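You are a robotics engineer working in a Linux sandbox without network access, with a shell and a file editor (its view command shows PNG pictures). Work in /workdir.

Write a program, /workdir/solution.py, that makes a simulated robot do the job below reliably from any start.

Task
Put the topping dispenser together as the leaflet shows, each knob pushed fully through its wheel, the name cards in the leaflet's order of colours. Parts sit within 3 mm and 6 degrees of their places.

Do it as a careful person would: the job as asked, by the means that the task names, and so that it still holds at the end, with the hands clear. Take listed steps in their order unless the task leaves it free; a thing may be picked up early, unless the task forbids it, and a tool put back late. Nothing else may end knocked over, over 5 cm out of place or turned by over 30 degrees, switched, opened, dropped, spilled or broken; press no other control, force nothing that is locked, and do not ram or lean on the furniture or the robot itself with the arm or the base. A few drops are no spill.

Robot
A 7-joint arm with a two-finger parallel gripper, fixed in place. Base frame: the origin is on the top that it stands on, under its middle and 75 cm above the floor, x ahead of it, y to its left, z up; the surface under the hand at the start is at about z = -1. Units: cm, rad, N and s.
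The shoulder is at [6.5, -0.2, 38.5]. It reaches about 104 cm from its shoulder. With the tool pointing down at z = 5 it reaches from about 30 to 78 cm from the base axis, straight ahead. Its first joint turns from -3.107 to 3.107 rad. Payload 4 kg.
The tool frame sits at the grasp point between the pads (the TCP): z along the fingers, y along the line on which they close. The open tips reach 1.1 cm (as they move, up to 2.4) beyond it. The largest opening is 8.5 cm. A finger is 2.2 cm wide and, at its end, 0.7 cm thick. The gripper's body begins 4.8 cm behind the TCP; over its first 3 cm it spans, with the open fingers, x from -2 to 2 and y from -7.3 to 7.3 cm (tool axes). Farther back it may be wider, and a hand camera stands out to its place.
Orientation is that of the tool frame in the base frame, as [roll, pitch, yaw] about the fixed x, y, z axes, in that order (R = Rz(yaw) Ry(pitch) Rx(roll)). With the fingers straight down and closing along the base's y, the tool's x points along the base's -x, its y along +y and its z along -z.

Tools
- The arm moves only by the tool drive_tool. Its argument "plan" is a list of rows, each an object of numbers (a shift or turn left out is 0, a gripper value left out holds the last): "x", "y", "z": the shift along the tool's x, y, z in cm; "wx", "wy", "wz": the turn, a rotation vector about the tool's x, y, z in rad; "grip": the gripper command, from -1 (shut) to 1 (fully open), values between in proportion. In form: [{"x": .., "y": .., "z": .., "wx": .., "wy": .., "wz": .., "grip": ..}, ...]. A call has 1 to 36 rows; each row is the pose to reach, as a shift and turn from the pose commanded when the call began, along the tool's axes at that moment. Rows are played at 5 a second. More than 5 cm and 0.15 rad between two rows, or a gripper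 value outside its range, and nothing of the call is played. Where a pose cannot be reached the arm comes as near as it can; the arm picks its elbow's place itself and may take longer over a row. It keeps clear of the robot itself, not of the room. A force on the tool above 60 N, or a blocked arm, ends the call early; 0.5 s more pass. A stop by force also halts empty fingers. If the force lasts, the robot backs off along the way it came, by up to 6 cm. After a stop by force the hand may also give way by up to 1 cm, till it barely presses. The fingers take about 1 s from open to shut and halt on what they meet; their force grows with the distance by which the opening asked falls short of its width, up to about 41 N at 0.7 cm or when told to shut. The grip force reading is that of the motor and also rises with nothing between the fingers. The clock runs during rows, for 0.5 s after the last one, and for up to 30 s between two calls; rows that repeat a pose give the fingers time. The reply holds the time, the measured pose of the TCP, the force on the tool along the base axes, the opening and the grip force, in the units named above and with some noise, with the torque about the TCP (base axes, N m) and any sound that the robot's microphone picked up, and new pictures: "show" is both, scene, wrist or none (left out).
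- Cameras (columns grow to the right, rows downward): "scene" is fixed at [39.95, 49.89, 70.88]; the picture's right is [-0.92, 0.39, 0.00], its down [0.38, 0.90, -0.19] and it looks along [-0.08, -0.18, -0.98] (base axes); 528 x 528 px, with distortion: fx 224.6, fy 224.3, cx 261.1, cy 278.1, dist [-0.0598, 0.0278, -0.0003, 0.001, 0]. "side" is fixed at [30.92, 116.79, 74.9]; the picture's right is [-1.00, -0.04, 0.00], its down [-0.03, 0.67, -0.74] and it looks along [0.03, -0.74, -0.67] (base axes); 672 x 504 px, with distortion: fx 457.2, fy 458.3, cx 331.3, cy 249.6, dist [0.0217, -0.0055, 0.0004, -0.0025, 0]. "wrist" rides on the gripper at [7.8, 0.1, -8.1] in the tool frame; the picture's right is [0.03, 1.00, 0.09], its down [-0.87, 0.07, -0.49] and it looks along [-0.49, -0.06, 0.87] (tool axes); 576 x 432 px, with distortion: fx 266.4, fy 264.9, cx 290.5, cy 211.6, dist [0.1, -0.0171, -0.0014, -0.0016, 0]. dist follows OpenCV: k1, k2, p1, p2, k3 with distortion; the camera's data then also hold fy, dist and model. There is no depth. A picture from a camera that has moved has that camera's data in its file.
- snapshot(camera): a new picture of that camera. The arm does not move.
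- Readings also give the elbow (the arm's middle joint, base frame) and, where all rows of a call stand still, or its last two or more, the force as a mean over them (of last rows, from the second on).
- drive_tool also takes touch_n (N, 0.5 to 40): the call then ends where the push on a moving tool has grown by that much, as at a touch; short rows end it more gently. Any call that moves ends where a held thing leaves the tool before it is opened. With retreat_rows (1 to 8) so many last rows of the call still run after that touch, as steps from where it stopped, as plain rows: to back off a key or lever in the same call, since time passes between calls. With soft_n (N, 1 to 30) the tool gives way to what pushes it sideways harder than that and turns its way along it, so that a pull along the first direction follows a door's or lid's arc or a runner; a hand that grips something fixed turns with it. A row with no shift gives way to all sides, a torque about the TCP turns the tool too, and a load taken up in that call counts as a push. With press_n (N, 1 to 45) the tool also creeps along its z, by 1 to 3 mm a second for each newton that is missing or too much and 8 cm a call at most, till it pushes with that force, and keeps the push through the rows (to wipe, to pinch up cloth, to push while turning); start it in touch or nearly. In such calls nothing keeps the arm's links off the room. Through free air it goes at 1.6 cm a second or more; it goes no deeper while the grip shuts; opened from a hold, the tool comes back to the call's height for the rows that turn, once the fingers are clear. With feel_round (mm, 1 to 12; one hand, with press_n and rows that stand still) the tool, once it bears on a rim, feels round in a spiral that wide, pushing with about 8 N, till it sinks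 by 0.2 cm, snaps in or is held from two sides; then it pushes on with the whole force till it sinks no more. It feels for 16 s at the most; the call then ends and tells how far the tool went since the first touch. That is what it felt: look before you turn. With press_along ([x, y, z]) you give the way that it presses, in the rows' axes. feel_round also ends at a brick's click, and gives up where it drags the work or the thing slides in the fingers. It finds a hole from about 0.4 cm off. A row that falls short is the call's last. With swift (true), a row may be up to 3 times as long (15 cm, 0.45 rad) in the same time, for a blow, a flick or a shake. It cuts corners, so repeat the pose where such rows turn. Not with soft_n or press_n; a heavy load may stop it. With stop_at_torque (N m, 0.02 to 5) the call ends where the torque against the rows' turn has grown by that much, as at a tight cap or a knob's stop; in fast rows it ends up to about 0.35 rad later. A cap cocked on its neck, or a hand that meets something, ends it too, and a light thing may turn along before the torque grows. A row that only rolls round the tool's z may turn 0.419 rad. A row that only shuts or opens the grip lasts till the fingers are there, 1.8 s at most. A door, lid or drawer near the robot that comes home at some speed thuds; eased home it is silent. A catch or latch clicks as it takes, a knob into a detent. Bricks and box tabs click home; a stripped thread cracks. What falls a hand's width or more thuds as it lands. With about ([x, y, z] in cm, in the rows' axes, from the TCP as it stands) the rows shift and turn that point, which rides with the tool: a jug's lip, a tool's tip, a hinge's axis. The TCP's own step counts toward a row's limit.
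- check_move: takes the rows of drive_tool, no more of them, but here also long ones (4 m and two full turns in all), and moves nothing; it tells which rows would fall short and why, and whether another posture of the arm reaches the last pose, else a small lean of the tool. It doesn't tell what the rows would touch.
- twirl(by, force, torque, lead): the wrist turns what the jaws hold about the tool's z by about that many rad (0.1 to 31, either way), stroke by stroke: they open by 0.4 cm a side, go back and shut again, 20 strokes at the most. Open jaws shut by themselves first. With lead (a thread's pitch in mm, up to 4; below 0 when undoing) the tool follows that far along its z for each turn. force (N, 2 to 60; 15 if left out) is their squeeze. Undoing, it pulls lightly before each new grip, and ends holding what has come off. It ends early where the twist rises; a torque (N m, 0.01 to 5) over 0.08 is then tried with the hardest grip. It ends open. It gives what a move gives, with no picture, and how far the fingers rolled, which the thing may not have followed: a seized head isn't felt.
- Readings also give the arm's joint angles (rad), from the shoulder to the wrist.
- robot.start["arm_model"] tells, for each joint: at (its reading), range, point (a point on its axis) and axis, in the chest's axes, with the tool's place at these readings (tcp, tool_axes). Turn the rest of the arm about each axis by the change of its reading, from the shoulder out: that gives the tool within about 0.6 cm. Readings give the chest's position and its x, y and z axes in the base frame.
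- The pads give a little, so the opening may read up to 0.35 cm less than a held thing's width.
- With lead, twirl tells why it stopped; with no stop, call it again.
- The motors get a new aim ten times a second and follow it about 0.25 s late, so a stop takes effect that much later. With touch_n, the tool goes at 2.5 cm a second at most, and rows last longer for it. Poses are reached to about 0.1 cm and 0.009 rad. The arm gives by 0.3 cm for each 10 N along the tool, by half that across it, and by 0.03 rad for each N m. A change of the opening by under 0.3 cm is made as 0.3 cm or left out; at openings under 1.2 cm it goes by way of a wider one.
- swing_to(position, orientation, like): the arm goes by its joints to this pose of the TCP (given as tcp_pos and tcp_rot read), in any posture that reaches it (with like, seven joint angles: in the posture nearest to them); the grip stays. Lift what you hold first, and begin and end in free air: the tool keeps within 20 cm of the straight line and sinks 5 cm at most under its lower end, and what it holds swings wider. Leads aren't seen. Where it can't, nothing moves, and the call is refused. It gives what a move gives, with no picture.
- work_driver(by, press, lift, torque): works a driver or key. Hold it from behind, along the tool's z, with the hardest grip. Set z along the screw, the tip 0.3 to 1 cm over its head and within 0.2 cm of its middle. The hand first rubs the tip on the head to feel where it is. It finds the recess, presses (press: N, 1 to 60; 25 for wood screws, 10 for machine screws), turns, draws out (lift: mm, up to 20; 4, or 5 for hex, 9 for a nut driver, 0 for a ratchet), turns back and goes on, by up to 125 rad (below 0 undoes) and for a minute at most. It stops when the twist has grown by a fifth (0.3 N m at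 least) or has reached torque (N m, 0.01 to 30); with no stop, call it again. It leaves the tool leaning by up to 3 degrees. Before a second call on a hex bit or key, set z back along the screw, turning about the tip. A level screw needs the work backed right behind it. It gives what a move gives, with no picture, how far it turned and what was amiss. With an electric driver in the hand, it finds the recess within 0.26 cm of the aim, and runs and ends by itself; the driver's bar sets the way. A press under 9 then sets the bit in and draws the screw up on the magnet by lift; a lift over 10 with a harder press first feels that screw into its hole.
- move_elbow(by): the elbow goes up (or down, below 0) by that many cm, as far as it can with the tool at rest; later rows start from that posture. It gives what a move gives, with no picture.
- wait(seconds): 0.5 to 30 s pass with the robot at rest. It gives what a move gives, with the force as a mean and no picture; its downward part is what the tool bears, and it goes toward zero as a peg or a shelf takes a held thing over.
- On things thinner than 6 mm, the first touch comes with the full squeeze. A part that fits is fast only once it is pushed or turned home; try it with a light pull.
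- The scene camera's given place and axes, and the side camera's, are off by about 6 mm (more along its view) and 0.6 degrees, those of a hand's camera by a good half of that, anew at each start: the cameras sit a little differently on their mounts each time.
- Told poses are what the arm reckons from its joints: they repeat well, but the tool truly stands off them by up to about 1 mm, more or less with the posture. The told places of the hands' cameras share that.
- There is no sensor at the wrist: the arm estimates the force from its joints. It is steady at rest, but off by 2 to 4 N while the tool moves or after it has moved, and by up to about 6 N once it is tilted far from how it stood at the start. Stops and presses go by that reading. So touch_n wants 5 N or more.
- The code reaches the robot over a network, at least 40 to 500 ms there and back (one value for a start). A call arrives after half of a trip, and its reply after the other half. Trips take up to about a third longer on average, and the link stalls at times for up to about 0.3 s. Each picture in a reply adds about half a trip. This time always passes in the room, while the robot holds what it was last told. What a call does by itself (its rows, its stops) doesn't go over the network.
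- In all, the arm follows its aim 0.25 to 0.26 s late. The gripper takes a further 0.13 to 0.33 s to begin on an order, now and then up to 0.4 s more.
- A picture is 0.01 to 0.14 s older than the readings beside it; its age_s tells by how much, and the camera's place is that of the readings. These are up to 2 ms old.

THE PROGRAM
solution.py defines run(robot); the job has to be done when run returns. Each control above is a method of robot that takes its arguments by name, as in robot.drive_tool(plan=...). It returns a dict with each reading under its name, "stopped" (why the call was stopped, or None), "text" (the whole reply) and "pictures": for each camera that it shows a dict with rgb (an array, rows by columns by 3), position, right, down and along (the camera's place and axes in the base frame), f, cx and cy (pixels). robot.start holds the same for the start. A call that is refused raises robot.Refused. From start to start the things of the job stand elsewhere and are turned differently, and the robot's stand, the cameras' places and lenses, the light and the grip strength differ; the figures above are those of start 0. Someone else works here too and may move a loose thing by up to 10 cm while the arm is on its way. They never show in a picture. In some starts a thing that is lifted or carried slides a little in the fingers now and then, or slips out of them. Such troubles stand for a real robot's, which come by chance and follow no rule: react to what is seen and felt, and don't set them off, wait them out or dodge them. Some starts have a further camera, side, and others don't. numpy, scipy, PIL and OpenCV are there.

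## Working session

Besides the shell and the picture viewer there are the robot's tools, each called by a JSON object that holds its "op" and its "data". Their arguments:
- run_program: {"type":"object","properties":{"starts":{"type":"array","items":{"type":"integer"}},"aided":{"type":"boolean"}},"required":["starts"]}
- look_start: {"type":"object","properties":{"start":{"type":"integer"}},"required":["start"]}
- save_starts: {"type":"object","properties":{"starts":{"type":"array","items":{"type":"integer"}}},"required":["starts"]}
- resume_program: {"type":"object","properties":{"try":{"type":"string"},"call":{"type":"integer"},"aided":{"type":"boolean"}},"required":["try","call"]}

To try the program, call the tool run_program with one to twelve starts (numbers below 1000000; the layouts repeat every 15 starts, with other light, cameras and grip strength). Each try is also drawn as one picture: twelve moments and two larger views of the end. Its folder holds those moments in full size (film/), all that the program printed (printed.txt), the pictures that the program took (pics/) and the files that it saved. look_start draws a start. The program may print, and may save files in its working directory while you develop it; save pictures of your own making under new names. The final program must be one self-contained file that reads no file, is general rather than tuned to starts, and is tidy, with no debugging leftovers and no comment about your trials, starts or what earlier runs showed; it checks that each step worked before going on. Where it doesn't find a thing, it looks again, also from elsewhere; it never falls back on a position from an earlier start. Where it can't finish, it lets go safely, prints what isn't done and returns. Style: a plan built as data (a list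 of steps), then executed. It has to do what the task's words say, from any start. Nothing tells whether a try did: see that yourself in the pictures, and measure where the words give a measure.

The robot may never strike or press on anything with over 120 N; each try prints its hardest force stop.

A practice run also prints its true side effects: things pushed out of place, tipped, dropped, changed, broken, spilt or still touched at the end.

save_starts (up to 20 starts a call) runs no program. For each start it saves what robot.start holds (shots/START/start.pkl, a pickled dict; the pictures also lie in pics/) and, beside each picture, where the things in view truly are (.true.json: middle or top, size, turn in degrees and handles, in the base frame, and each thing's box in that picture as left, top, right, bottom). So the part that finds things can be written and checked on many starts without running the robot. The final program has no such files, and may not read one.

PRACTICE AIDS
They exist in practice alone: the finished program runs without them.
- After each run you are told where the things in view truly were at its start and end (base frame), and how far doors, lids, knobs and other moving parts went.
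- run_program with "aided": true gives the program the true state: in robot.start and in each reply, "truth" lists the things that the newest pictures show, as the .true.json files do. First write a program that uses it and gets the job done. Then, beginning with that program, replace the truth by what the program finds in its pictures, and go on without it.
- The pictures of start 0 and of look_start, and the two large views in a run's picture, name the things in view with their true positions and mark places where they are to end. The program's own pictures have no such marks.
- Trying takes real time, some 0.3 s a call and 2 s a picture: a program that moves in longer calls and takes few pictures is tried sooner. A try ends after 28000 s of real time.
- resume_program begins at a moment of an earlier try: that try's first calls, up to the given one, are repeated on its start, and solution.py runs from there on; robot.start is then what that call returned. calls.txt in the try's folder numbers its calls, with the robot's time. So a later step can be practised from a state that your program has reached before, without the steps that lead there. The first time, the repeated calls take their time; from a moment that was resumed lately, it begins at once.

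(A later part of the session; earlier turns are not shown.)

```bash
cd /workdir; ls; wc -l src/*.py; cat src/a_base.py src/b_shape.py src/c_parts.py
```

```text
dev
pics
runs
shots
solution.py
src
start0
v
   104 src/a_base.py
   109 src/b_shape.py
   118 src/c_parts.py
   325 src/d_view.py
   152 src/e_arm.py
   145 src/f_kinds.py
   223 src/g_bench.py
   127 src/h_hand.py
   175 src/i_survey.py
   159 src/j_choice.py
   373 src/k_job.py
    76 src/l_run.py
  2086 total
import contextlib
import copy
import functools
import itertools
import math
from dataclasses import dataclass, field

import cv2
import numpy as np
from scipy.spatial import ConvexHull
from scipy.spatial.distance import cdist
from scipy.spatial.transform import Rotation

# ----------------------------------------------------------------------------------------------
# Rigid transforms (4 x 4, cm)
# ----------------------------------------------------------------------------------------------

X, Y, Z = np.eye(3)
DEG = math.pi / 180


def rotation(vector):
    return cv2.Rodrigues(np.array(vector, float))[0]


def rotation_vector(matrix):
    return Rotation.from_matrix(matrix).as_rotvec()


def frame(position=(0, 0, 0), axes=None):
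    pose = np.eye(4)
    pose[:3, 3] = position
    if axes is not None:
        pose[:3, :3] = axes
    return pose


def shift(x=0.0, y=0.0, z=0.0):
    return frame((x, y, z))


def turn(axis, angle):
    return frame(axes=rotation(np.asarray(axis) * angle))


def inverse(pose):
    return frame(-pose[:3, :3].T @ pose[:3, 3], pose[:3, :3].T)


def apply(pose, points):
    return np.asarray(points, float) @ pose[:3, :3].T + pose[:3, 3]


def nudged(pose, step):
    """The pose after a small shift and turn along its own axes."""
    return pose @ frame(step[:3], rotation(step[3:]))


def difference(pose, other):
    """The shift and turn, along the axes of pose, that lead to other."""
    between = inverse(pose) @ other
    return np.r_[between[:3, 3], rotation_vector(between[:3, :3])]


def adjoint(pose):
    """Maps a small shift and turn along a pose's own axes to the same motion along its parent's."""
    axes = pose[:3, :3]
    return np.block([[axes, np.cross(pose[:3, 3], axes.T).T], [np.zeros((3, 3)), axes]])


def apart(pose, other):
    step = difference(pose, other)
    return np.linalg.norm(step[:3]), np.linalg.norm(step[3:])


def moved(pose, offset):
    return frame(pose[:3, 3] + offset, pose[:3, :3])


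def heading(pose):
    return math.atan2(pose[1, 0], pose[0, 0])


def wrapped(angle, period=2 * math.pi):
    return (angle + period / 2) % period - period / 2


def tilt(tool):
    """The angle between the fingers and straight down."""
    return math.acos(np.clip(-tool[2, 2], -1, 1))


def turns(axis, count):
    return [turn(axis, 2 * math.pi * k / count) for k in range(count)]


def unit(vector):
    return vector / np.maximum(np.linalg.norm(vector, axis=-1, keepdims=True), 1e-12)


def orthonormal(axes):
    left, _, right = np.linalg.svd(axes)
    return left @ right


# ----------------------------------------------------------------------------------------------
# Shapes: unions of convex pieces, each with its rough colour
# ----------------------------------------------------------------------------------------------

NOTHING, MATT, SHINY, CLEAR, VAGUE = range(5)


class Piece:
    """The convex hull of some corners. A clear piece tints what is behind it; a vague one only hides it."""

    def __init__(self, corners, colour=(0, 0, 0), finish=MATT):
        self.corners, self.colour, self.finish = np.array(corners, float), np.array(colour, float), finish
        planes = ConvexHull(self.corners).equations
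        self.planes = planes[np.unique(planes.round(4) + 0.0, axis=0, return_index=True)[1]]

    def edges(self):
        on_face = np.abs(self.corners @ self.planes[:, :3].T + self.planes[:, 3]) < 1e-4
        shared = on_face.astype(int) @ on_face.T
        return [(self.corners[i], self.corners[j]) for i, j in zip(*np.nonzero(np.triu(shared, 1) >= 2))]

    def placed(self, pose):
        return Piece(apply(pose, self.corners), self.colour, self.finish)


def span(extent):
    return (-extent, extent) if np.isscalar(extent) else extent


def box(x, y, z, *look, **kind):
    return Piece(list(itertools.product(span(x), span(y), span(z))), *look, **kind)


def loft(axis, sections, *look, **kind):
    """The hull of outlines that lie across the axis with that index, given as (outline, place) pairs."""
    return Piece([np.insert(np.array(point, float), axis, place) for outline, place in sections for point in outline],
                 *look, **kind)


def prism(outline, axis, extent, *look, **kind):
    return loft(axis, [(outline, end) for end in span(extent)], *look, **kind)


def polygon(radius, sides):
    angles = np.arange(sides) * 2 * math.pi / sides
    return radius * np.c_[np.cos(angles), np.sin(angles)]


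def rounded(half_x, half_y, radius):
    return [(arc + (half_x - radius, half_y - radius)) * signs
            for signs in itertools.product((1, -1), (1, -1)) for arc in polygon(radius, 8)[:3]]


def turned(pieces, axis, count):
    return [piece.placed(pose) for pose in turns(axis, count) for piece in pieces]


def mirrored(pieces, *axes):
    for axis in axes:
        pieces = pieces + [piece.placed(frame(axes=np.eye(3) - 2 * np.outer(axis, axis))) for piece in pieces]
    return pieces


class Shape:
    """Pieces, with points along their edges. Faces that look inwards get the share gloom of the light."""

    def __init__(self, pieces, spacing=1.0, gloom=1.0):
        self.pieces, self.gloom = pieces, gloom
        self.corners = np.vstack([piece.corners for piece in pieces])
        self.low, self.high = self.corners.min(0), self.corners.max(0)
        self.middle, self.radius = (self.low + self.high) / 2, np.linalg.norm(self.high - self.low) / 2
        self.planes = np.vstack([piece.planes for piece in pieces]).astype(np.float32)
        self.first = np.cumsum([0] + [len(piece.planes) for piece in pieces[:-1]])
        self.colours = np.array([piece.colour for piece in pieces])
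        self.finishes = np.array([piece.finish for piece in pieces])
        points, tangents = [np.zeros((0, 3))], [np.zeros((0, 3))]
        for a, b in (edge for piece in pieces if piece.finish != VAGUE for edge in piece.edges()):
            count = int(np.linalg.norm(b - a) / spacing + 0.75)
            points.append(a + np.outer((np.arange(count) + 0.5) / max(count, 1), b - a))
            tangents.append(np.tile(unit(b - a), (count, 1)))
        points = np.vstack(points)
        keep = self.distance(points) > -0.02
        self.points, self.tangents = points[keep], np.vstack(tangents)[keep]
        self.skin = np.vstack([self.points, self.corners])

    def distance(self, points):
        """A lower bound of each point's distance from the shape, below 0 inside it."""
        heights = self.planes[:, :3] @ points.astype(np.float32).T + self.planes[:, 3:]
        return np.maximum.reduceat(heights, self.first).min(0)

    def gap(self, other, pose, most):
        """The room between this shape and another at a pose in its frame, up to most."""
        for shape, points in ((self, apply(pose, other.skin)), (other, apply(inverse(pose), self.skin))):
            near = ((points > shape.low - most) & (points < shape.high + most)).all(1)
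            most = shape.distance(points[near]).min(initial=most)
        return most

    def cast(self, origin, rays):
        """For each ray the range of its first solid hit, the piece and plane there, and that of a clear hit."""
        rate = self.planes[:, :3] @ rays.astype(np.float32).T + np.float32(1e-9)
        reach = -(self.planes[:, :3] @ origin + self.planes[:, 3]).astype(np.float32)[:, None] / rate
        entries = np.where(rate < 0, reach, -np.inf)
        enter = np.maximum.reduceat(entries, self.first)
        leave = np.minimum.reduceat(np.where(rate > 0, reach, np.inf), self.first)
        ranges = np.where((enter < leave) & (enter > 0), enter, np.inf)
        veil = ranges[self.finishes == CLEAR].min(0, initial=np.inf)
        ranges[self.finishes == CLEAR] = np.inf
        nearest = ranges.min(0)
        return nearest, ranges.argmin(0), self.planes[(entries == nearest).argmax(0)], veil

# ----------------------------------------------------------------------------------------------
# The things of the job. Each stands on z = 0 of its own frame, or has its axis along y.
# In the stand's frame the origin is under the middle hole and the front is towards -y.
# ----------------------------------------------------------------------------------------------

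TABLE, TINT = np.array([0.66, 0.78, 0.68]), np.array([0.38, 0.49, 0.48])
BLACK, DARK, GREY = (0.07, 0.07, 0.07), (0.29, 0.29, 0.31), (0.73, 0.76, 0.75)
STEEL, WHITE, GLASS = (0.82, 0.82, 0.85), (0.9, 0.89, 0.88), (0.56, 0.65, 0.7)
RED, BLUE = (0.75, 0.2, 0.15), (0.42, 0.57, 0.75)
CARD_COLOURS = {"orange": (0.9, 0.55, 0.25), "purple": (0.6, 0.3, 0.75), "teal": (0.25, 0.65, 0.65)}

PITCH, STAND_FLOOR, STAND_TOP, RAIL_TOP, SLOT_Y = 10.5, 0.55, 8.6, 7.78, -6.39
CHUTE_TOP, SPIGOT, AXLE_HEIGHT = 6.6, 1.6, 5.1
HOPPER_TOP, COLLAR_DEPTH, LIP = 11.5, 0.7, 0.8
KNOB_TIP, KNOB_SHOULDER, KNOB_HEAD = 4.35, -1.35, -3.38
LEAFLET_PAGE = shift(z=0.48) @ turn(X, 60 * DEG)
LEAFLET_STRIPS = [(4.9, 2.05, 0), (10.5, 2.05, 0), (16.2, 2.05, 0)]


def stand_shape():
    def strip(y, z, half_gap, *look):
        return mirrored([box((PITCH + half_gap, 17), y, z, *look), box((half_gap, PITCH - half_gap), y, z, *look)], X)

    top, rail, slot, inside = (7.76, STAND_TOP), (6.3, RAIL_TOP), (SLOT_Y - 0.26, SLOT_Y + 0.26), (STAND_FLOOR, 7.76)
    return Shape([box(17, (-7.12, 4.57), (0.08, STAND_FLOOR), BLACK), box(15.2, (3.2, 4.57), inside, DARK)]
                 + mirrored([box((15.2, 17), (-5.45, 4.57), inside, DARK)], X)
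                 + [box(17, (1.7, 4.57), top, DARK), box(17, (-4.49, -1.7), top, DARK)] + strip(1.7, top, 2.2, DARK)
                 + [box(17, (-7.12, slot[0]), rail, STEEL, SHINY), box(17, (slot[1], -4.49), rail, STEEL, SHINY),
                    box(17, slot, (6.3, 6.4), BLACK)] + strip(slot, rail, 2.88, STEEL, SHINY), 0.5)


def catcher_shape():
    sides = [box(14.2, (5.3, 5.6), (0, 1.6), WHITE), box((14.55, 14.85), 4.95, (0, 1.6), WHITE)]
    return Shape([prism(rounded(14.8, 5.55, 0.8), 2, (0, 0.25), WHITE)] + mirrored(sides[:1], Y)
                 + mirrored(sides[1:], X), 0.6)


def chute_shape():
    walls = (SPIGOT, CHUTE_TOP)
    cheek = prism([(2.42, 3), (2.42, 6.3), (1.5, 6.3), (0.86, 5.4), (0.86, 3)], 1, (2.0, 2.5), GREY)
    return Shape(mirrored([box((2.5, 2.8), 2.8, walls, GREY)], X) + mirrored([cheek], X, Y)
                 + mirrored([box(2.5, (2.5, 2.8), walls, GREY), box(0.86, (2.0, 2.5), (3, 4.24), GREY)], Y)
                 + [box(2.5, 2.5, (SPIGOT, 2), (0.28, 0.29, 0.28)), box(1.7, 1.2, (2, 2.01), BLACK),
                    box(2.1, 1.6, (0, SPIGOT), GREY)], 0.3, gloom=0.75)


def wheel_shape():
    return Shape([prism(polygon(0.84, 12), 1, 2.4, RED), prism(polygon(0.52, 6), 1, 2.41, BLACK)]
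                 + turned([box((0.7, 2.3), 1.85, 0.11, RED)], Y, 6), 0.3)


def knob_shape():
    shaft = [(polygon(0.5, 6), KNOB_SHOULDER), (polygon(0.5, 6), KNOB_TIP - 0.7), (polygon(0.23, 6), KNOB_TIP)]
    return Shape([prism(polygon(1.62, 24), 1, (-4.35, -2.4), (0.17, 0.17, 0.17)), loft(1, shaft, STEEL, SHINY),
                  prism(polygon(0.68, 12), 1, (-2.4, KNOB_SHOULDER), (0.17, 0.17, 0.17))], 0.2)


def hopper_shape():
    funnel = [([(-3.23, 3.23), (3.23, 3.23), (2.4, 2.4), (-2.4, 2.4)], 1.15),
              ([(-4.3, 4.3), (4.3, 4.3), (4, 4), (-4, 4)], 3.5)]
    return Shape(turned([loft(2, funnel, finish=CLEAR), box(4.0, (4.0, 4.3), (3.5, HOPPER_TOP - 0.03), finish=CLEAR),
                         box(3.9, (4.0, 4.3), (HOPPER_TOP - 0.02, HOPPER_TOP), GLASS),
                         box(3.23, (2.9, 3.23), (0, COLLAR_DEPTH), BLACK),
                         box(3.23, (2.4, 3.23), (COLLAR_DEPTH, 1.14), BLACK)], Z, 4), 0.4)


def lid_shape():
    lip = [(itertools.product(span(half), span(half)), z) for half, z in ((3.75, 0), (3.9, 0.35), (3.9, 0.87))]
    return Shape([prism(rounded(4.4, 4.4, 0.57), 2, (0.87, 1.25), (0.36, 0.36, 0.38), SHINY), loft(2, lip, DARK),
                  prism(polygon(0.75, 8), 2, (1.25, 1.9), DARK), prism(polygon(1.15, 12), 2, (1.9, 3.02), DARK),
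                  prism(polygon(1.03, 16), 2, (3.02, 3.44), STEEL, SHINY)], 0.3)


def card_shape(colour):
    return Shape([box(2.8, 0.2, (0, 3.4), colour, SHINY)], 0.2)


def tray_shape():
    return Shape([box(11.5, (-12.2, -1), (0, 0.6), BLUE), box(11.5, 1, (0, 1.7), BLUE),
                  box(10.5, (-4.9, -4), (0.6, 1.8), BLUE)], 0.8)


def on_leaflet(pieces):
    return [piece.placed(LEAFLET_PAGE) for piece in pieces]


def leaflet_shape(x=20.7, y=(0, 30.2)):
    return Shape(on_leaflet([box(x, y, (-0.2, 0), WHITE, SHINY), box((1.3, 19.7), (3.1, 8), (0, 0.01), DARK)]), 0.8)


def tip_reach(opening):
    """How far the fingertips stand beyond the TCP."""
    return 1.1 + math.sqrt(32.66 - (opening / 2 - 0.62) ** 2) - math.sqrt(32.66 - (4.25 - 0.62) ** 2)


def fingers(opening):
    tip, half = tip_reach(opening), opening / 2
    pad = [(x * side, tip - z) for side in (-1, 1) for x, z in ((1.1, 3.75), (1.1, 0.45), (0.65, 0))]
    back = [(half + 0.65, tip - 0.4), (half + 1.35, tip - 1.1), (half + 1.35, tip - 4), (half + 0.65, tip - 4)]
    link = [(half - 0.1, tip - 3.8), (half + 1.4, tip - 3.8), (half + 3.1, tip - 4.6), (6.3 + half / 4.25, -7.5),
            (6.3 + half / 4.25, -9.5), (0.3, -9.5)]
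    return mirrored([prism(pad, 1, (half, half + 0.65), (0.2, 0.2, 0.2)), prism(back, 0, 1.1, finish=VAGUE),
                     prism(link, 0, 2, finish=VAGUE)], Y) + [box(2, 4, (-11, -4.8), finish=VAGUE)]


@functools.lru_cache(maxsize=None)
def finger_shape(opening):
    return Shape(fingers(opening), 0.25)


@functools.lru_cache(maxsize=None)
def hand_shape(opening):
    """The fingers, the gripper's body, its cameras and the wrist."""
    return Shape([Piece(piece.corners) for piece in fingers(opening)]
                 + [prism(polygon(4.0, 8), 2, (-16, -8.8)), prism(polygon(5.0, 8), 2, (-35, -16)),
                    box((3, 10.3), 1.8, (-12.5, -8.3)), box((3.5, 8), 4.6, (-17.5, -14.3)),
                    box((-5.6, -2.9), 2, (-12.6, -8.3))], 1.2)
```

```bash
cd /workdir; cat src/d_view.py src/e_arm.py
```

```text
# ----------------------------------------------------------------------------------------------
# Pictures, and finding shapes in them
# ----------------------------------------------------------------------------------------------

class Camera:
    """A camera's error of mounting: its true pose is its told pose times pose."""

    def __init__(self):
        self.pose = np.eye(4)


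class Body:
    """A shape at a pose, which is given in the frame of what it rides on, else in the base frame."""

    def __init__(self, shape, pose, on=None):
        self.shape, self.pose, self.on = shape, pose, on

    @property
    def place(self):
        return self.pose if self.on is None else self.on.place @ self.pose

    def ride(self, carrier):
        """Stays where it is, but from now on moves with a carrier, or with none."""
        self.pose, self.on = self.place if carrier is None else inverse(carrier.place) @ self.place, carrier


def told_pose(picture):
    return frame(picture["position"], orthonormal(np.array([picture["right"], picture["down"], picture["along"]]).T))


class View:
    def __init__(self, picture, camera, riders=()):
        self.told, self.camera, self.riders = told_pose(picture), camera, list(riders)
        self.focal = np.array([picture["f"], picture.get("fy", picture["f"])])
        self.centre = np.array([picture["cx"], picture["cy"]])
        self.dist = np.array(picture.get("dist", np.zeros(5)), float)
        self.rgb = np.ascontiguousarray(picture["rgb"], np.uint8)
        self.size = np.array(self.rgb.shape[1::-1])

    @property
    def pose(self):
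        return self.told @ self.camera.pose

    def levelled(self):
        """The picture, scaled so that the commonest bright greenish colour becomes the table's."""
        colours = cv2.blur(self.rgb, (5, 5))[::6, ::6].reshape(-1, 3) + 1.0
        logs = np.log(colours)
        features = np.c_[logs[:, 1] / 0.2, (logs[:, 1] - logs[:, 0]) / 0.03, (logs[:, 1] - logs[:, 2]) / 0.03]
        weights = np.clip(logs[:, 1] - logs[:, 0], 1e-3, 0.1) * colours[:, 1] ** 2
        nearness = np.exp(-0.5 * cdist(features[::13], features, "sqeuclidean")) * weights
        likeliest = nearness[nearness.sum(1).argmax()]
        return cv2.GaussianBlur(self.rgb * np.float32(TABLE * likeliest.sum() / (likeliest @ colours)), (0, 0), 0.8)

    @property
    def table_mask(self):
        """Where the picture is even and has the table's tint."""
        colours, window = cv2.blur(self.levelled, (3, 3)), np.ones((7, 7), np.uint8)
        spread = cv2.morphologyEx(np.log(colours[..., 1] + 0.05), cv2.MORPH_GRADIENT, window)
        return np.uint8((np.linalg.norm(tint(colours) - tint(TABLE), axis=2) < 0.06) & (spread < 0.12)
                        & (colours[..., 1] > 0.35))

    def pixels(self, local):
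        """Where points given in the camera's frame show; far outside if they don't."""
        depth = np.maximum(local[..., 2], 1e-3)
        x, y = local[..., 0] / depth, local[..., 1] / depth
        r2 = x * x + y * y
        k1, k2, p1, p2, k3 = self.dist
        gain = 1 + r2 * (k1 + r2 * (k2 + r2 * k3))
        bent = np.stack([x * gain + 2 * p1 * x * y + p2 * (r2 + 2 * x * x),
                         y * gain + p1 * (r2 + 2 * y * y) + 2 * p2 * x * y], -1)
        return np.where((r2 < 2.6)[..., None], bent * self.focal + self.centre, -1000.0)

    def project(self, points):
        return self.pixels(apply(inverse(self.pose), points))

    def shows(self, pixels, margin=3):
        return ((pixels >= margin) & (pixels < self.size - 1 - margin)).all(-1)

    def trace(self, rays, bodies):
        """The range, expected colour and finish of what lies along rays (base frame)."""
        eye = self.pose[:3, 3]
        ranges, veils, colours = np.full(len(rays), 1e3), np.full(len(rays), 1e3), np.tile(TABLE, (len(rays), 1))
        finishes = np.full(len(rays), NOTHING)
        for body in bodies:
            pose, shape = body.place, body.shape
            towards = apply(pose, shape.middle) - eye
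            near = np.flatnonzero(towards @ towards - np.maximum(rays @ towards, 0) ** 2 < shape.radius ** 2)
            if len(near):
                reach, piece, plane, veil = shape.cast(apply(inverse(pose), eye), rays[near] @ pose[:3, :3])
                first = reach < ranges[near]
                light = 0.55 + 0.45 * np.clip(plane[first, :3] @ pose[2, :3], 0, 1)
                light[plane[first] @ (*shape.middle, 1) > 1] *= shape.gloom
                hit, piece = near[first], piece[first]
                ranges[hit], finishes[hit] = reach[first], shape.finishes[piece]
                colours[hit] = shape.colours[piece] * light[:, None]
                veils[near] = np.minimum(veils[near], veil)
        tinted = veils < ranges
        colours[tinted] = 0.4 * colours[tinted] + 0.6 * TINT
        return ranges, colours, np.where(tinted & (finishes == NOTHING), CLEAR, finishes)

    def share_seen(self, points, bodies=()):
        """The share of some points that are in the picture and not hidden."""
        sight = points - self.pose[:3, 3]
        ranges = self.trace(unit(sight), [*bodies, *self.riders])[0]
        return np.mean(self.shows(self.project(points)) & (ranges > np.linalg.norm(sight, axis=1) - 1))

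    def expect(self, points, bodies):
        """The colour and finish that should show in line with a grid of points."""
        _, colours, finishes = self.trace(unit(points.reshape(-1, 3) - self.pose[:3, 3]), bodies)
        return colours.reshape(points.shape).astype(np.float32), finishes.reshape(points.shape[:-1])


def sample(image, pixels):
    pixels = pixels.astype(np.float32)
    return cv2.remap(image, pixels[..., 0], pixels[..., 1], cv2.INTER_LINEAR, borderMode=cv2.BORDER_REPLICATE)


def hue(colours):
    return colours - colours.mean(-1, keepdims=True)


def tint(colours):
    """The part of a colour that shade doesn't change."""
    return hue(np.log(colours + 0.05))


def vivid(colours):
    """Colours with their hue stressed, since shade changes it less than brightness."""
    return colours + 1.5 * hue(colours)


def matches(view, body, yaws, slide, others, ground):
    """Turns a body about the vertical and slides it by up to slide cm; returns the best (score, pose) pairs.

    ground: the bodies on which it lies, if not on the table.
    """
    cell = max(0.28, body.shape.radius / 24)
    rim, room = round(1.0 / cell), math.ceil(slide / cell)
    ticks = np.arange(-room - rim - int(body.shape.radius / cell), room + rim + int(body.shape.radius / cell) + 1) * cell
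    middle = apply(body.place, body.shape.middle)
    points = middle + np.stack([*np.meshgrid(ticks, ticks), np.zeros((len(ticks),) * 2)], -1)
    pixels = view.project(points)
    known, finishes = view.expect(points, list(others) + view.riders)
    seen = vivid(sample(view.levelled, pixels) - known)
    seen[(finishes == VAGUE) | ~view.shows(pixels)] = 0
    seen += np.random.default_rng(0).normal(0, 0.03, seen.shape).astype(np.float32)
    best, best_yaw = np.zeros((2 * room + 1,) * 2, np.float32), np.zeros((2 * room + 1,) * 2)
    inner = points[room:-room, room:-room]
    background = view.expect(inner, ground)[0]
    for yaw in yaws:
        trial = Body(body.shape, frame(middle) @ turn(Z, yaw) @ moved(body.place, -middle))
        colours = view.expect(inner, [trial, *ground])[0] - background
        if not colours.any():
            continue
        mask = cv2.dilate(np.uint8(colours.any(2)), np.ones((2 * rim + 1,) * 2, np.uint8))
        left, top, width, height = cv2.boundingRect(mask)
        cut = np.s_[top:top + height, left:left + width]
        score = cv2.matchTemplate(seen[top:top + height + 2 * room, left:left + width + 2 * room],
                                  vivid(cv2.GaussianBlur(colours, (0, 0), 0.7))[cut], cv2.TM_CCOEFF_NORMED,
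                                  mask=mask[cut])
        best_yaw[score > best] = yaw
        best = np.fmax(best, score)
    peaks = np.argwhere((best == cv2.dilate(best, np.ones((9, 9), np.uint8))) & (best > 0.3))
    return [(float(best[row, column]), frame(middle + ((column - room) * cell, (row - room) * cell, 0))
             @ turn(Z, best_yaw[row, column]) @ moved(body.place, -middle)) for row, column in peaks]


class Outline:
    """The edge points of a body that a view should show, with the colour step expected at each."""

    def __init__(self, view, body, others, most=400):
        self.view, self.body = view, body
        self.points, self.tangents = body.shape.points, body.shape.tangents
        local, pixels, normals = self.locate()
        inside = np.flatnonzero(view.shows(pixels))
        local, normals = local[inside], normals[inside]
        across = np.c_[normals, np.zeros(len(local))] * local[:, 2:] * 0.6 / view.focal[0]
        rays = unit(np.vstack([local + across, local - across])) @ view.pose[:3, :3].T
        scene = [body] + [other for other in [*others, *view.riders] if other is not body]
        ranges, colours, finishes = (np.stack(np.split(part, 2)) for part in view.trace(rays, scene))
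        step = colours[0] - colours[1]
        contrast, shiny = np.linalg.norm(vivid(step), axis=1), (finishes == SHINY).any(0)
        behind, vague = ranges - 0.988 * np.linalg.norm(local, axis=1), finishes == VAGUE
        keep = np.flatnonzero((behind > np.where(vague, 3, -0.05)).all(0) & (contrast > np.where(shiny, 0.1, 0.2)))
        if len(keep) > most:
            keep = keep[np.linspace(0, len(keep) - 1, most).astype(int)]
        self.points, self.tangents, self.found = (rows[inside[keep]] for rows in (self.points, self.tangents, pixels))
        # Either side of an edge may be the brighter one on metal, on glass and between strong colours.
        self.step, self.tint_step = unit(step)[keep], (tint(colours[0]) - tint(colours[1]))[keep]
        self.coloured = np.linalg.norm(self.tint_step, axis=1) > 0.28
        glassy = (finishes.min(0, initial=VAGUE) == NOTHING) & (finishes.max(0, initial=NOTHING) == CLEAR)
        self.either_way = (shiny & (contrast < 0.7) | glassy | vague.any(0))[keep] | self.coloured

    def locate(self):
        to_camera = inverse(self.view.pose) @ self.body.place
        local = apply(to_camera, self.points)
        pixels = self.view.pixels(local)
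        along = unit(self.view.pixels(local + 0.01 * self.tangents @ to_camera[:3, :3].T) - pixels)
        return local, pixels, along[:, ::-1] * (1, -1)

    def profiles(self, reach):
        """The colours across each point, every half pixel, and how well they step as expected."""
        _, pixels, normals = self.locate()
        spots = pixels[:, None] + np.arange(-reach - 3, reach + 3.01, 0.5)[:, None] * normals[:, None]
        colours = sum(sample(self.view.rgb, spots + slide * normals[:, None, ::-1] * (1, -1)).astype(np.float32)
                      for slide in (-1, 0, 1)) / 3
        slope, tinting = (cv2.filter2D(values, -1, np.array([[-1, -3, -3, 0, 3, 3, 1]]) / 12.0)[:, 5:-5]
                          for values in (colours, tint(colours / 255)))
        slope = np.where(self.either_way[:, None], np.linalg.norm(slope, axis=2) - 1.5,
                         np.einsum("nkc,nc->nk", slope, self.step))
        share = np.einsum("nkc,nc->nk", tinting, self.tint_step) / ((self.tint_step ** 2).sum(1, keepdims=True) + 1e-9)
        slope[self.coloured] *= np.clip(share[self.coloured] / 0.1, 0, 1)
        before, here, after = slope[:, :-2], slope[:, 1:-1], slope[:, 2:]
        return colours, np.where((here > before) & (here >= after) & (here > 3), here, 0)

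    def search(self, reach):
        """Finds for each point the likeliest step within reach (pixels); sets found and strength."""
        _, pixels, normals = self.locate()
        colours, steps = self.profiles(reach)
        rows, offsets = np.arange(len(pixels)), np.arange(-reach, reach + 0.01, 0.5)
        best = (np.sqrt(steps) * np.exp(-0.5 * (offsets / (0.7 * reach)) ** 2)).argmax(1)
        self.strength = np.minimum(steps[rows, best] / 12, 1)
        # A lens blurs light itself, so the middle of a step is taken from the squares of the values.
        rises = np.diff(colours[rows[:, None], best[:, None] + np.arange(13)] ** 2, axis=1)
        rises = np.maximum(np.einsum("nkc,nc->nk", rises, unit(rises[:, 3:-3].sum(1))), 1e-6)
        ticks, middle = np.arange(-2.75, 3, 0.5), np.zeros(len(rows))
        for _ in range(4):
            weights = rises * np.exp(-0.5 * ((ticks - middle[:, None]) / 1.2) ** 2)
            middle = weights @ ticks / weights.sum(1)
        self.found = pixels + np.where(self.strength > 0, offsets[best] + middle, 0)[:, None] * normals

    def residuals(self):
        """Misses in pixels, and their derivatives by the body's pose and by the camera's."""
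        local, pixels, normals = self.locate()
        flat = local[:, :2] / local[:, 2:]
        gain = self.view.focal[0] / local[:, 2:] * (1 + 2 * self.view.dist[0] * (flat ** 2).sum(1, keepdims=True))
        by_local = gain * np.c_[normals, -(normals * flat).sum(1)]
        by_point = by_local @ (inverse(self.view.pose) @ self.body.place)[:3, :3]
        return (((self.found - pixels) * normals).sum(1), np.c_[by_point, np.cross(self.points, by_point)],
                -np.c_[by_local, np.cross(local, by_local)])

    def agreement(self):
        """How many points lie on an edge of the picture."""
        self.search(2)
        return float((np.minimum(2 * self.strength, 1) * (np.abs(self.residuals()[0]) < 1.2)).sum())


class Belief:
    """Where a body or camera is thought to be, and by how much it may be off, along and about some frame's axes."""

    def __init__(self, thing, cm, degrees, about=None):
        self.thing, self.pose = thing, thing.pose
        spread = np.r_[np.broadcast_to(cm, 3), np.broadcast_to(degrees, 3) * DEG]
        self.root = (np.eye(6) if about is None else adjoint(inverse(about) @ thing.pose)) / spread[:, None]


DRAWS = np.vstack([np.zeros(6), np.random.default_rng(0).normal(size=(1500, 6))])


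def seek(views, belief, others, reach=14):
    """Moves a body to the best of many poses drawn from a belief. Returns the share of edge points that it suits."""
    body, rates, merits = belief.thing, [np.zeros((0, 6))], [np.zeros((0, 4 * reach + 1))]
    for outline in (Outline(view, body, others, 300 // len(views)) for view in views):
        if len(outline.points):
            rates.append(outline.residuals()[1])
            merits.append(np.sqrt(np.minimum(outline.profiles(reach)[1] / 12, 1)))
    spread, best = np.linalg.inv(belief.root), np.zeros(6)
    rates, merits = np.float32(2 * np.vstack(rates) @ spread), np.pad(np.vstack(merits), ((0, 0), (6, 6)))
    for scale, count, slack in ((1.0, 1500, 5), (0.3, 500, 3), (0.1, 200, 3)):
        table = np.float32(np.max([np.roll(merits, k, 1) * (1 - (k / (slack + 1)) ** 2) for k in range(-slack, slack + 1)], 0))
        draws = best + scale * DRAWS[:count]
        columns = np.clip(rates @ np.float32(draws.T) + (2 * reach + 6.5), 0, table.shape[1] - 1).astype(np.int32)
        shares = np.take_along_axis(table, columns, 1).sum(0) / (len(table) + 10)
        best = draws[(shares - 0.004 * (draws ** 2).sum(1)).argmax()]
    body.pose = nudged(body.pose, spread @ best)
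    return shares.max()


def fit(sightings, beliefs, others=(), reaches=(3, 2.5, 2)):
    """Moves the things of the beliefs till the bodies' edges meet those in the views.

    sightings: pairs of a view and a body. Returns the share of edge points that agree.
    """
    slots = {id(belief.thing): slice(6 * k, 6 * k + 6) for k, belief in enumerate(beliefs)}
    outlines = []
    for stage, reach in enumerate(reaches):
        if stage in (0, len(reaches) - 2):
            outlines = [Outline(view, body, others) for view, body in sightings]
            outlines = [outline for outline in outlines if len(outline.points)]
        for outline in outlines:
            outline.search(reach)
        for _ in range(2):
            normal, pull = np.zeros((6 * len(beliefs),) * 2), np.zeros(6 * len(beliefs))
            for belief in beliefs:
                slot, information = slots[id(belief.thing)], belief.root.T @ belief.root
                normal[slot, slot] += information
                pull[slot] += information @ difference(belief.thing.pose, belief.pose)
            for outline in outlines:
                miss, by_body, by_camera = outline.residuals()
                jacobian = np.zeros((len(miss), len(pull)))
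                by_carrier = by_body @ adjoint(inverse(outline.body.pose))
                for thing, part in ((outline.body, by_body), (outline.body.on, by_carrier),
                                    (outline.view.camera, by_camera)):
                    if id(thing) in slots:
                        jacobian[:, slots[id(thing)]] = part
                weight = 0.3 * outline.strength / (1 + (miss / (0.35 * reach)) ** 2)
                normal += jacobian.T @ (jacobian * weight[:, None])
                pull += jacobian.T @ (miss * weight)
            step = np.linalg.solve(normal, pull)
            for belief in beliefs:
                belief.thing.pose = nudged(belief.thing.pose, step[slots[id(belief.thing)]])
    return sum(outline.agreement() for outline in outlines) / (sum(len(outline.points) for outline in outlines) + 10)


def refit(views, belief, others, reach=14):
    """Seeks a body and fits it. Returns the share of edge points that agree."""
    seek(views, belief, others, reach)
    return fit([(view, belief.thing) for view in views], [belief], others)


def ranked(outcomes):
    """Entries that begin with a score, the best first."""
    return sorted(outcomes, key=lambda outcome: -outcome[0])

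# ----------------------------------------------------------------------------------------------
# The arm
# ----------------------------------------------------------------------------------------------

SHOULDER = np.array([6.0, 0.0, 38.5])
UPPER_ARM, FOREARM, WRIST_TO_TCP = 42.1, 31.4, 30.95
FULL_OPENING = 8.5
POINTING_DOWN = turn(X, math.pi)


class Trouble(Exception):
    """Something didn't go as planned."""


def clamp(value, low, high):
    return max(low, min(value, high))


def joints_for(pose):
    """The joint angles for a tool pose, whatever their ranges.

    The elbow is up, but where the wrist is nearly straight it leans sideways with the tool.
    """
    out = pose[:3, 3] - WRIST_TO_TCP * pose[:3, 2] - SHOULDER
    stretch = np.linalg.norm(out)
    elbow = math.acos(clamp((stretch ** 2 - UPPER_ARM ** 2 - FOREARM ** 2) / (2 * UPPER_ARM * FOREARM), -1, 1))
    rise = math.atan2(FOREARM * math.sin(elbow), UPPER_ARM + FOREARM * math.cos(elbow))
    line = rotation(Z * math.atan2(out[1], out[0])) @ rotation(Y * math.acos(out[2] / stretch))
    down, aside, ahead = pose[:3, 2] @ line
    straightness = clamp((0.55 + elbow - rise - math.atan2(down, ahead)) / 0.35, 0, 1)
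    upper = line @ rotation(Z * straightness * clamp(math.atan2(aside, down), -0.5, 0.5)) @ rotation(-Y * rise)
    wrist = rotation(-Y * elbow) @ upper.T @ pose[:3, :3] * (-1, -1, 1)
    return np.r_[ball_angles(upper, math.atan2(out[1], out[0])), elbow, ball_angles(wrist, 0)] * (1, 1, -1, 1, -1, 1, -1)


def ball_angles(axes, near):
    """The turns about z, y and z that make up a rotation, with the first of them nearest to an angle."""
    first = near + wrapped(math.atan2(axes[1, 2], axes[0, 2]) - near, math.pi)
    rest = rotation(-Z * first) @ axes
    return first, math.atan2(rest[0, 2], rest[2, 2]), math.atan2(rest[1, 0], rest[1, 1])


def forearm_pose(joints):
    base, lift, twist, elbow = joints[:4]
    return frame(SHOULDER) @ turn(Z, base) @ turn(Y, lift) @ turn(Z, -twist) @ shift(z=UPPER_ARM) @ turn(Y, elbow)


def pose_for(joints):
    roll, bend, spin = joints[4:]
    return (forearm_pose(joints) @ shift(z=FOREARM) @ turn(Z, -roll) @ turn(Y, bend) @ turn(Z, math.pi - spin)
            @ shift(z=WRIST_TO_TCP))


def strain(joints):
    """How near a posture is to the ends of the joints' ranges; infinite beyond them."""
    base, lift, twist, elbow, roll, bend, spin = joints
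    if not (abs(base) < 2.7 and abs(twist) < 1.1 and 0.25 < elbow < 2.49 and abs(roll) < (1.5 if bend > 0.2 else 0.4)
            and bend < 1.97 and abs(spin) < 2.93 and UPPER_ARM * math.sin(lift) + FOREARM * math.sin(lift + elbow) > 14):
        return math.inf
    return (max(abs(spin) - 2.4, 0) * 2 + max(0.5 - elbow, 0) * 2 + max(elbow - 2.35, 0) * 4
            + max(bend - 1.75, 0) * 3 + abs(twist))


def steps_between(pose, goal, longest):
    """Poses along the straight way to a goal, no further apart than a row may be."""
    step = difference(pose, goal)
    count = math.ceil(max(np.linalg.norm(step[:3]) / longest, np.linalg.norm(step[3:]) / 0.14, 1))
    return [nudged(pose, step * (k + 1) / count) for k in range(count)]


def nearest_on(way, pose):
    """The pose on a way that is nearest to a pose."""
    weights, feet = np.array([1, 1, 1, 100, 100, 100]), []
    for start, end in zip(way, way[1:]):
        step = difference(start, end)
        share = difference(start, pose) @ (weights * step) / (step @ (weights * step) + 1e-9)
        feet.append(nudged(start, clamp(share, 0, 1) * step))
    return min(feet, key=lambda foot: difference(foot, pose) ** 2 @ weights, default=pose)


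def sweep(start, joints, goal, count=None):
    """Pairs of a pose and its joint angles along the way to a goal on which all joints move evenly."""
    change, error = joints_for(goal) - joints, difference(pose_for(joints), start)
    count = count or math.ceil(np.abs(change) @ (14, 14, 10, 10, 6, 6, 3) + 0.01)
    return [(nudged(pose_for(joints + share * change), (1 - share) * error), joints + share * change)
            for share in np.linspace(0, 1, count + 1)[1:]]


class Arm:
    def __init__(self, robot):
        self.robot, self.grip, self.holding = robot, 1.0, False
        self.note(robot.start)

    def note(self, reply, way=()):
        """Takes in a reply. The aim is the pose last commanded: the way's end, or where on it the tool stopped."""
        self.pose = frame(reply["tcp_pos"], Rotation.from_euler("xyz", reply["tcp_rot"]).as_matrix())
        self.opening, self.joints = reply["gripper_width"], np.array(reply["joint angles"])
        self.stopped, self.reply = reply["stopped"], reply
        self.aim = self.pose if not way else nearest_on(way, self.pose) if self.stopped else way[-1]
        if "out of reach" in reply["text"] or apart(self.aim, self.pose)[0] > 1.5:
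            self.aim = self.pose
        if self.holding and self.opening < (self.grip + 1) / 2 * FULL_OPENING + 0.1:
            self.holding = False
            raise Trouble("it slipped out of the fingers")

    def sync(self):
        """In free air the tool is at its aim: corrects an aim that was misjudged at a stop."""
        if apart(self.aim, self.pose)[0] > 0.12:
            self.aim = self.pose

    def follow(self, way, longest=4.5, rest=0, **options):
        """Drives through the poses of a way and rests for some rows. False if it was stopped."""
        poses = [self.aim]
        for goal in way:
            poses += steps_between(poses[-1], goal, longest)
        poses = poses[1:] + poses[-1:] * rest
        while poses:
            rows = [difference(self.aim, pose) for pose in poses[:36]]
            rows = list(itertools.takewhile(lambda row: np.linalg.norm(row[3:]) < 2.9, rows))
            plan = [dict(zip(("x", "y", "z", "wx", "wy", "wz"), map(float, row)), grip=self.grip) for row in rows]
            try:
                self.note(self.robot.drive_tool(plan=plan, **options), [self.aim, *poses[:len(rows)]])
            except self.robot.Refused as refusal:
                raise Trouble(f"a move was refused ({refusal})") from refusal
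            (cm, rad), poses = apart(self.pose, poses[len(rows) - 1]), poses[len(rows):]
            if self.stopped or cm > 1.5 or rad > 0.1:
                return False
            poses = steps_between(self.aim, poses[0], longest) + poses[1:] if poses else []
        return True

    def set_opening(self, cm):
        self.grip, self.holding = float(clamp(2 * cm / FULL_OPENING - 1, -1, 1)), False
        self.note(self.robot.drive_tool(plan=[dict(grip=self.grip)] * 2), [self.aim] * 2)

    def close_on(self, width, squeeze):
        self.set_opening(width - squeeze)
        self.holding = max(width - squeeze, width - 0.6, 0) + 0.1 < self.opening < width + 0.3

    def swing(self, goal):
        """Goes to a pose with all joints moving evenly. False if it was stopped."""
        count = math.ceil(abs(joints_for(goal)[0] - self.joints[0]) / 1.2 + 0.01)
        for pose, joints in sweep(self.pose, self.joints, goal, count):
            try:
                reply = self.robot.swing_to(position=pose[:3, 3].tolist(), like=joints.tolist(),
                                            orientation=Rotation.from_matrix(pose[:3, :3]).as_euler("xyz").tolist())
                self.note(reply, [pose])
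            except self.robot.Refused:
                self.follow([between for between, _ in sweep(self.pose, self.joints, pose)])
            if self.stopped or apart(self.pose, pose)[0] > 1.5:
                return False
        return True
```

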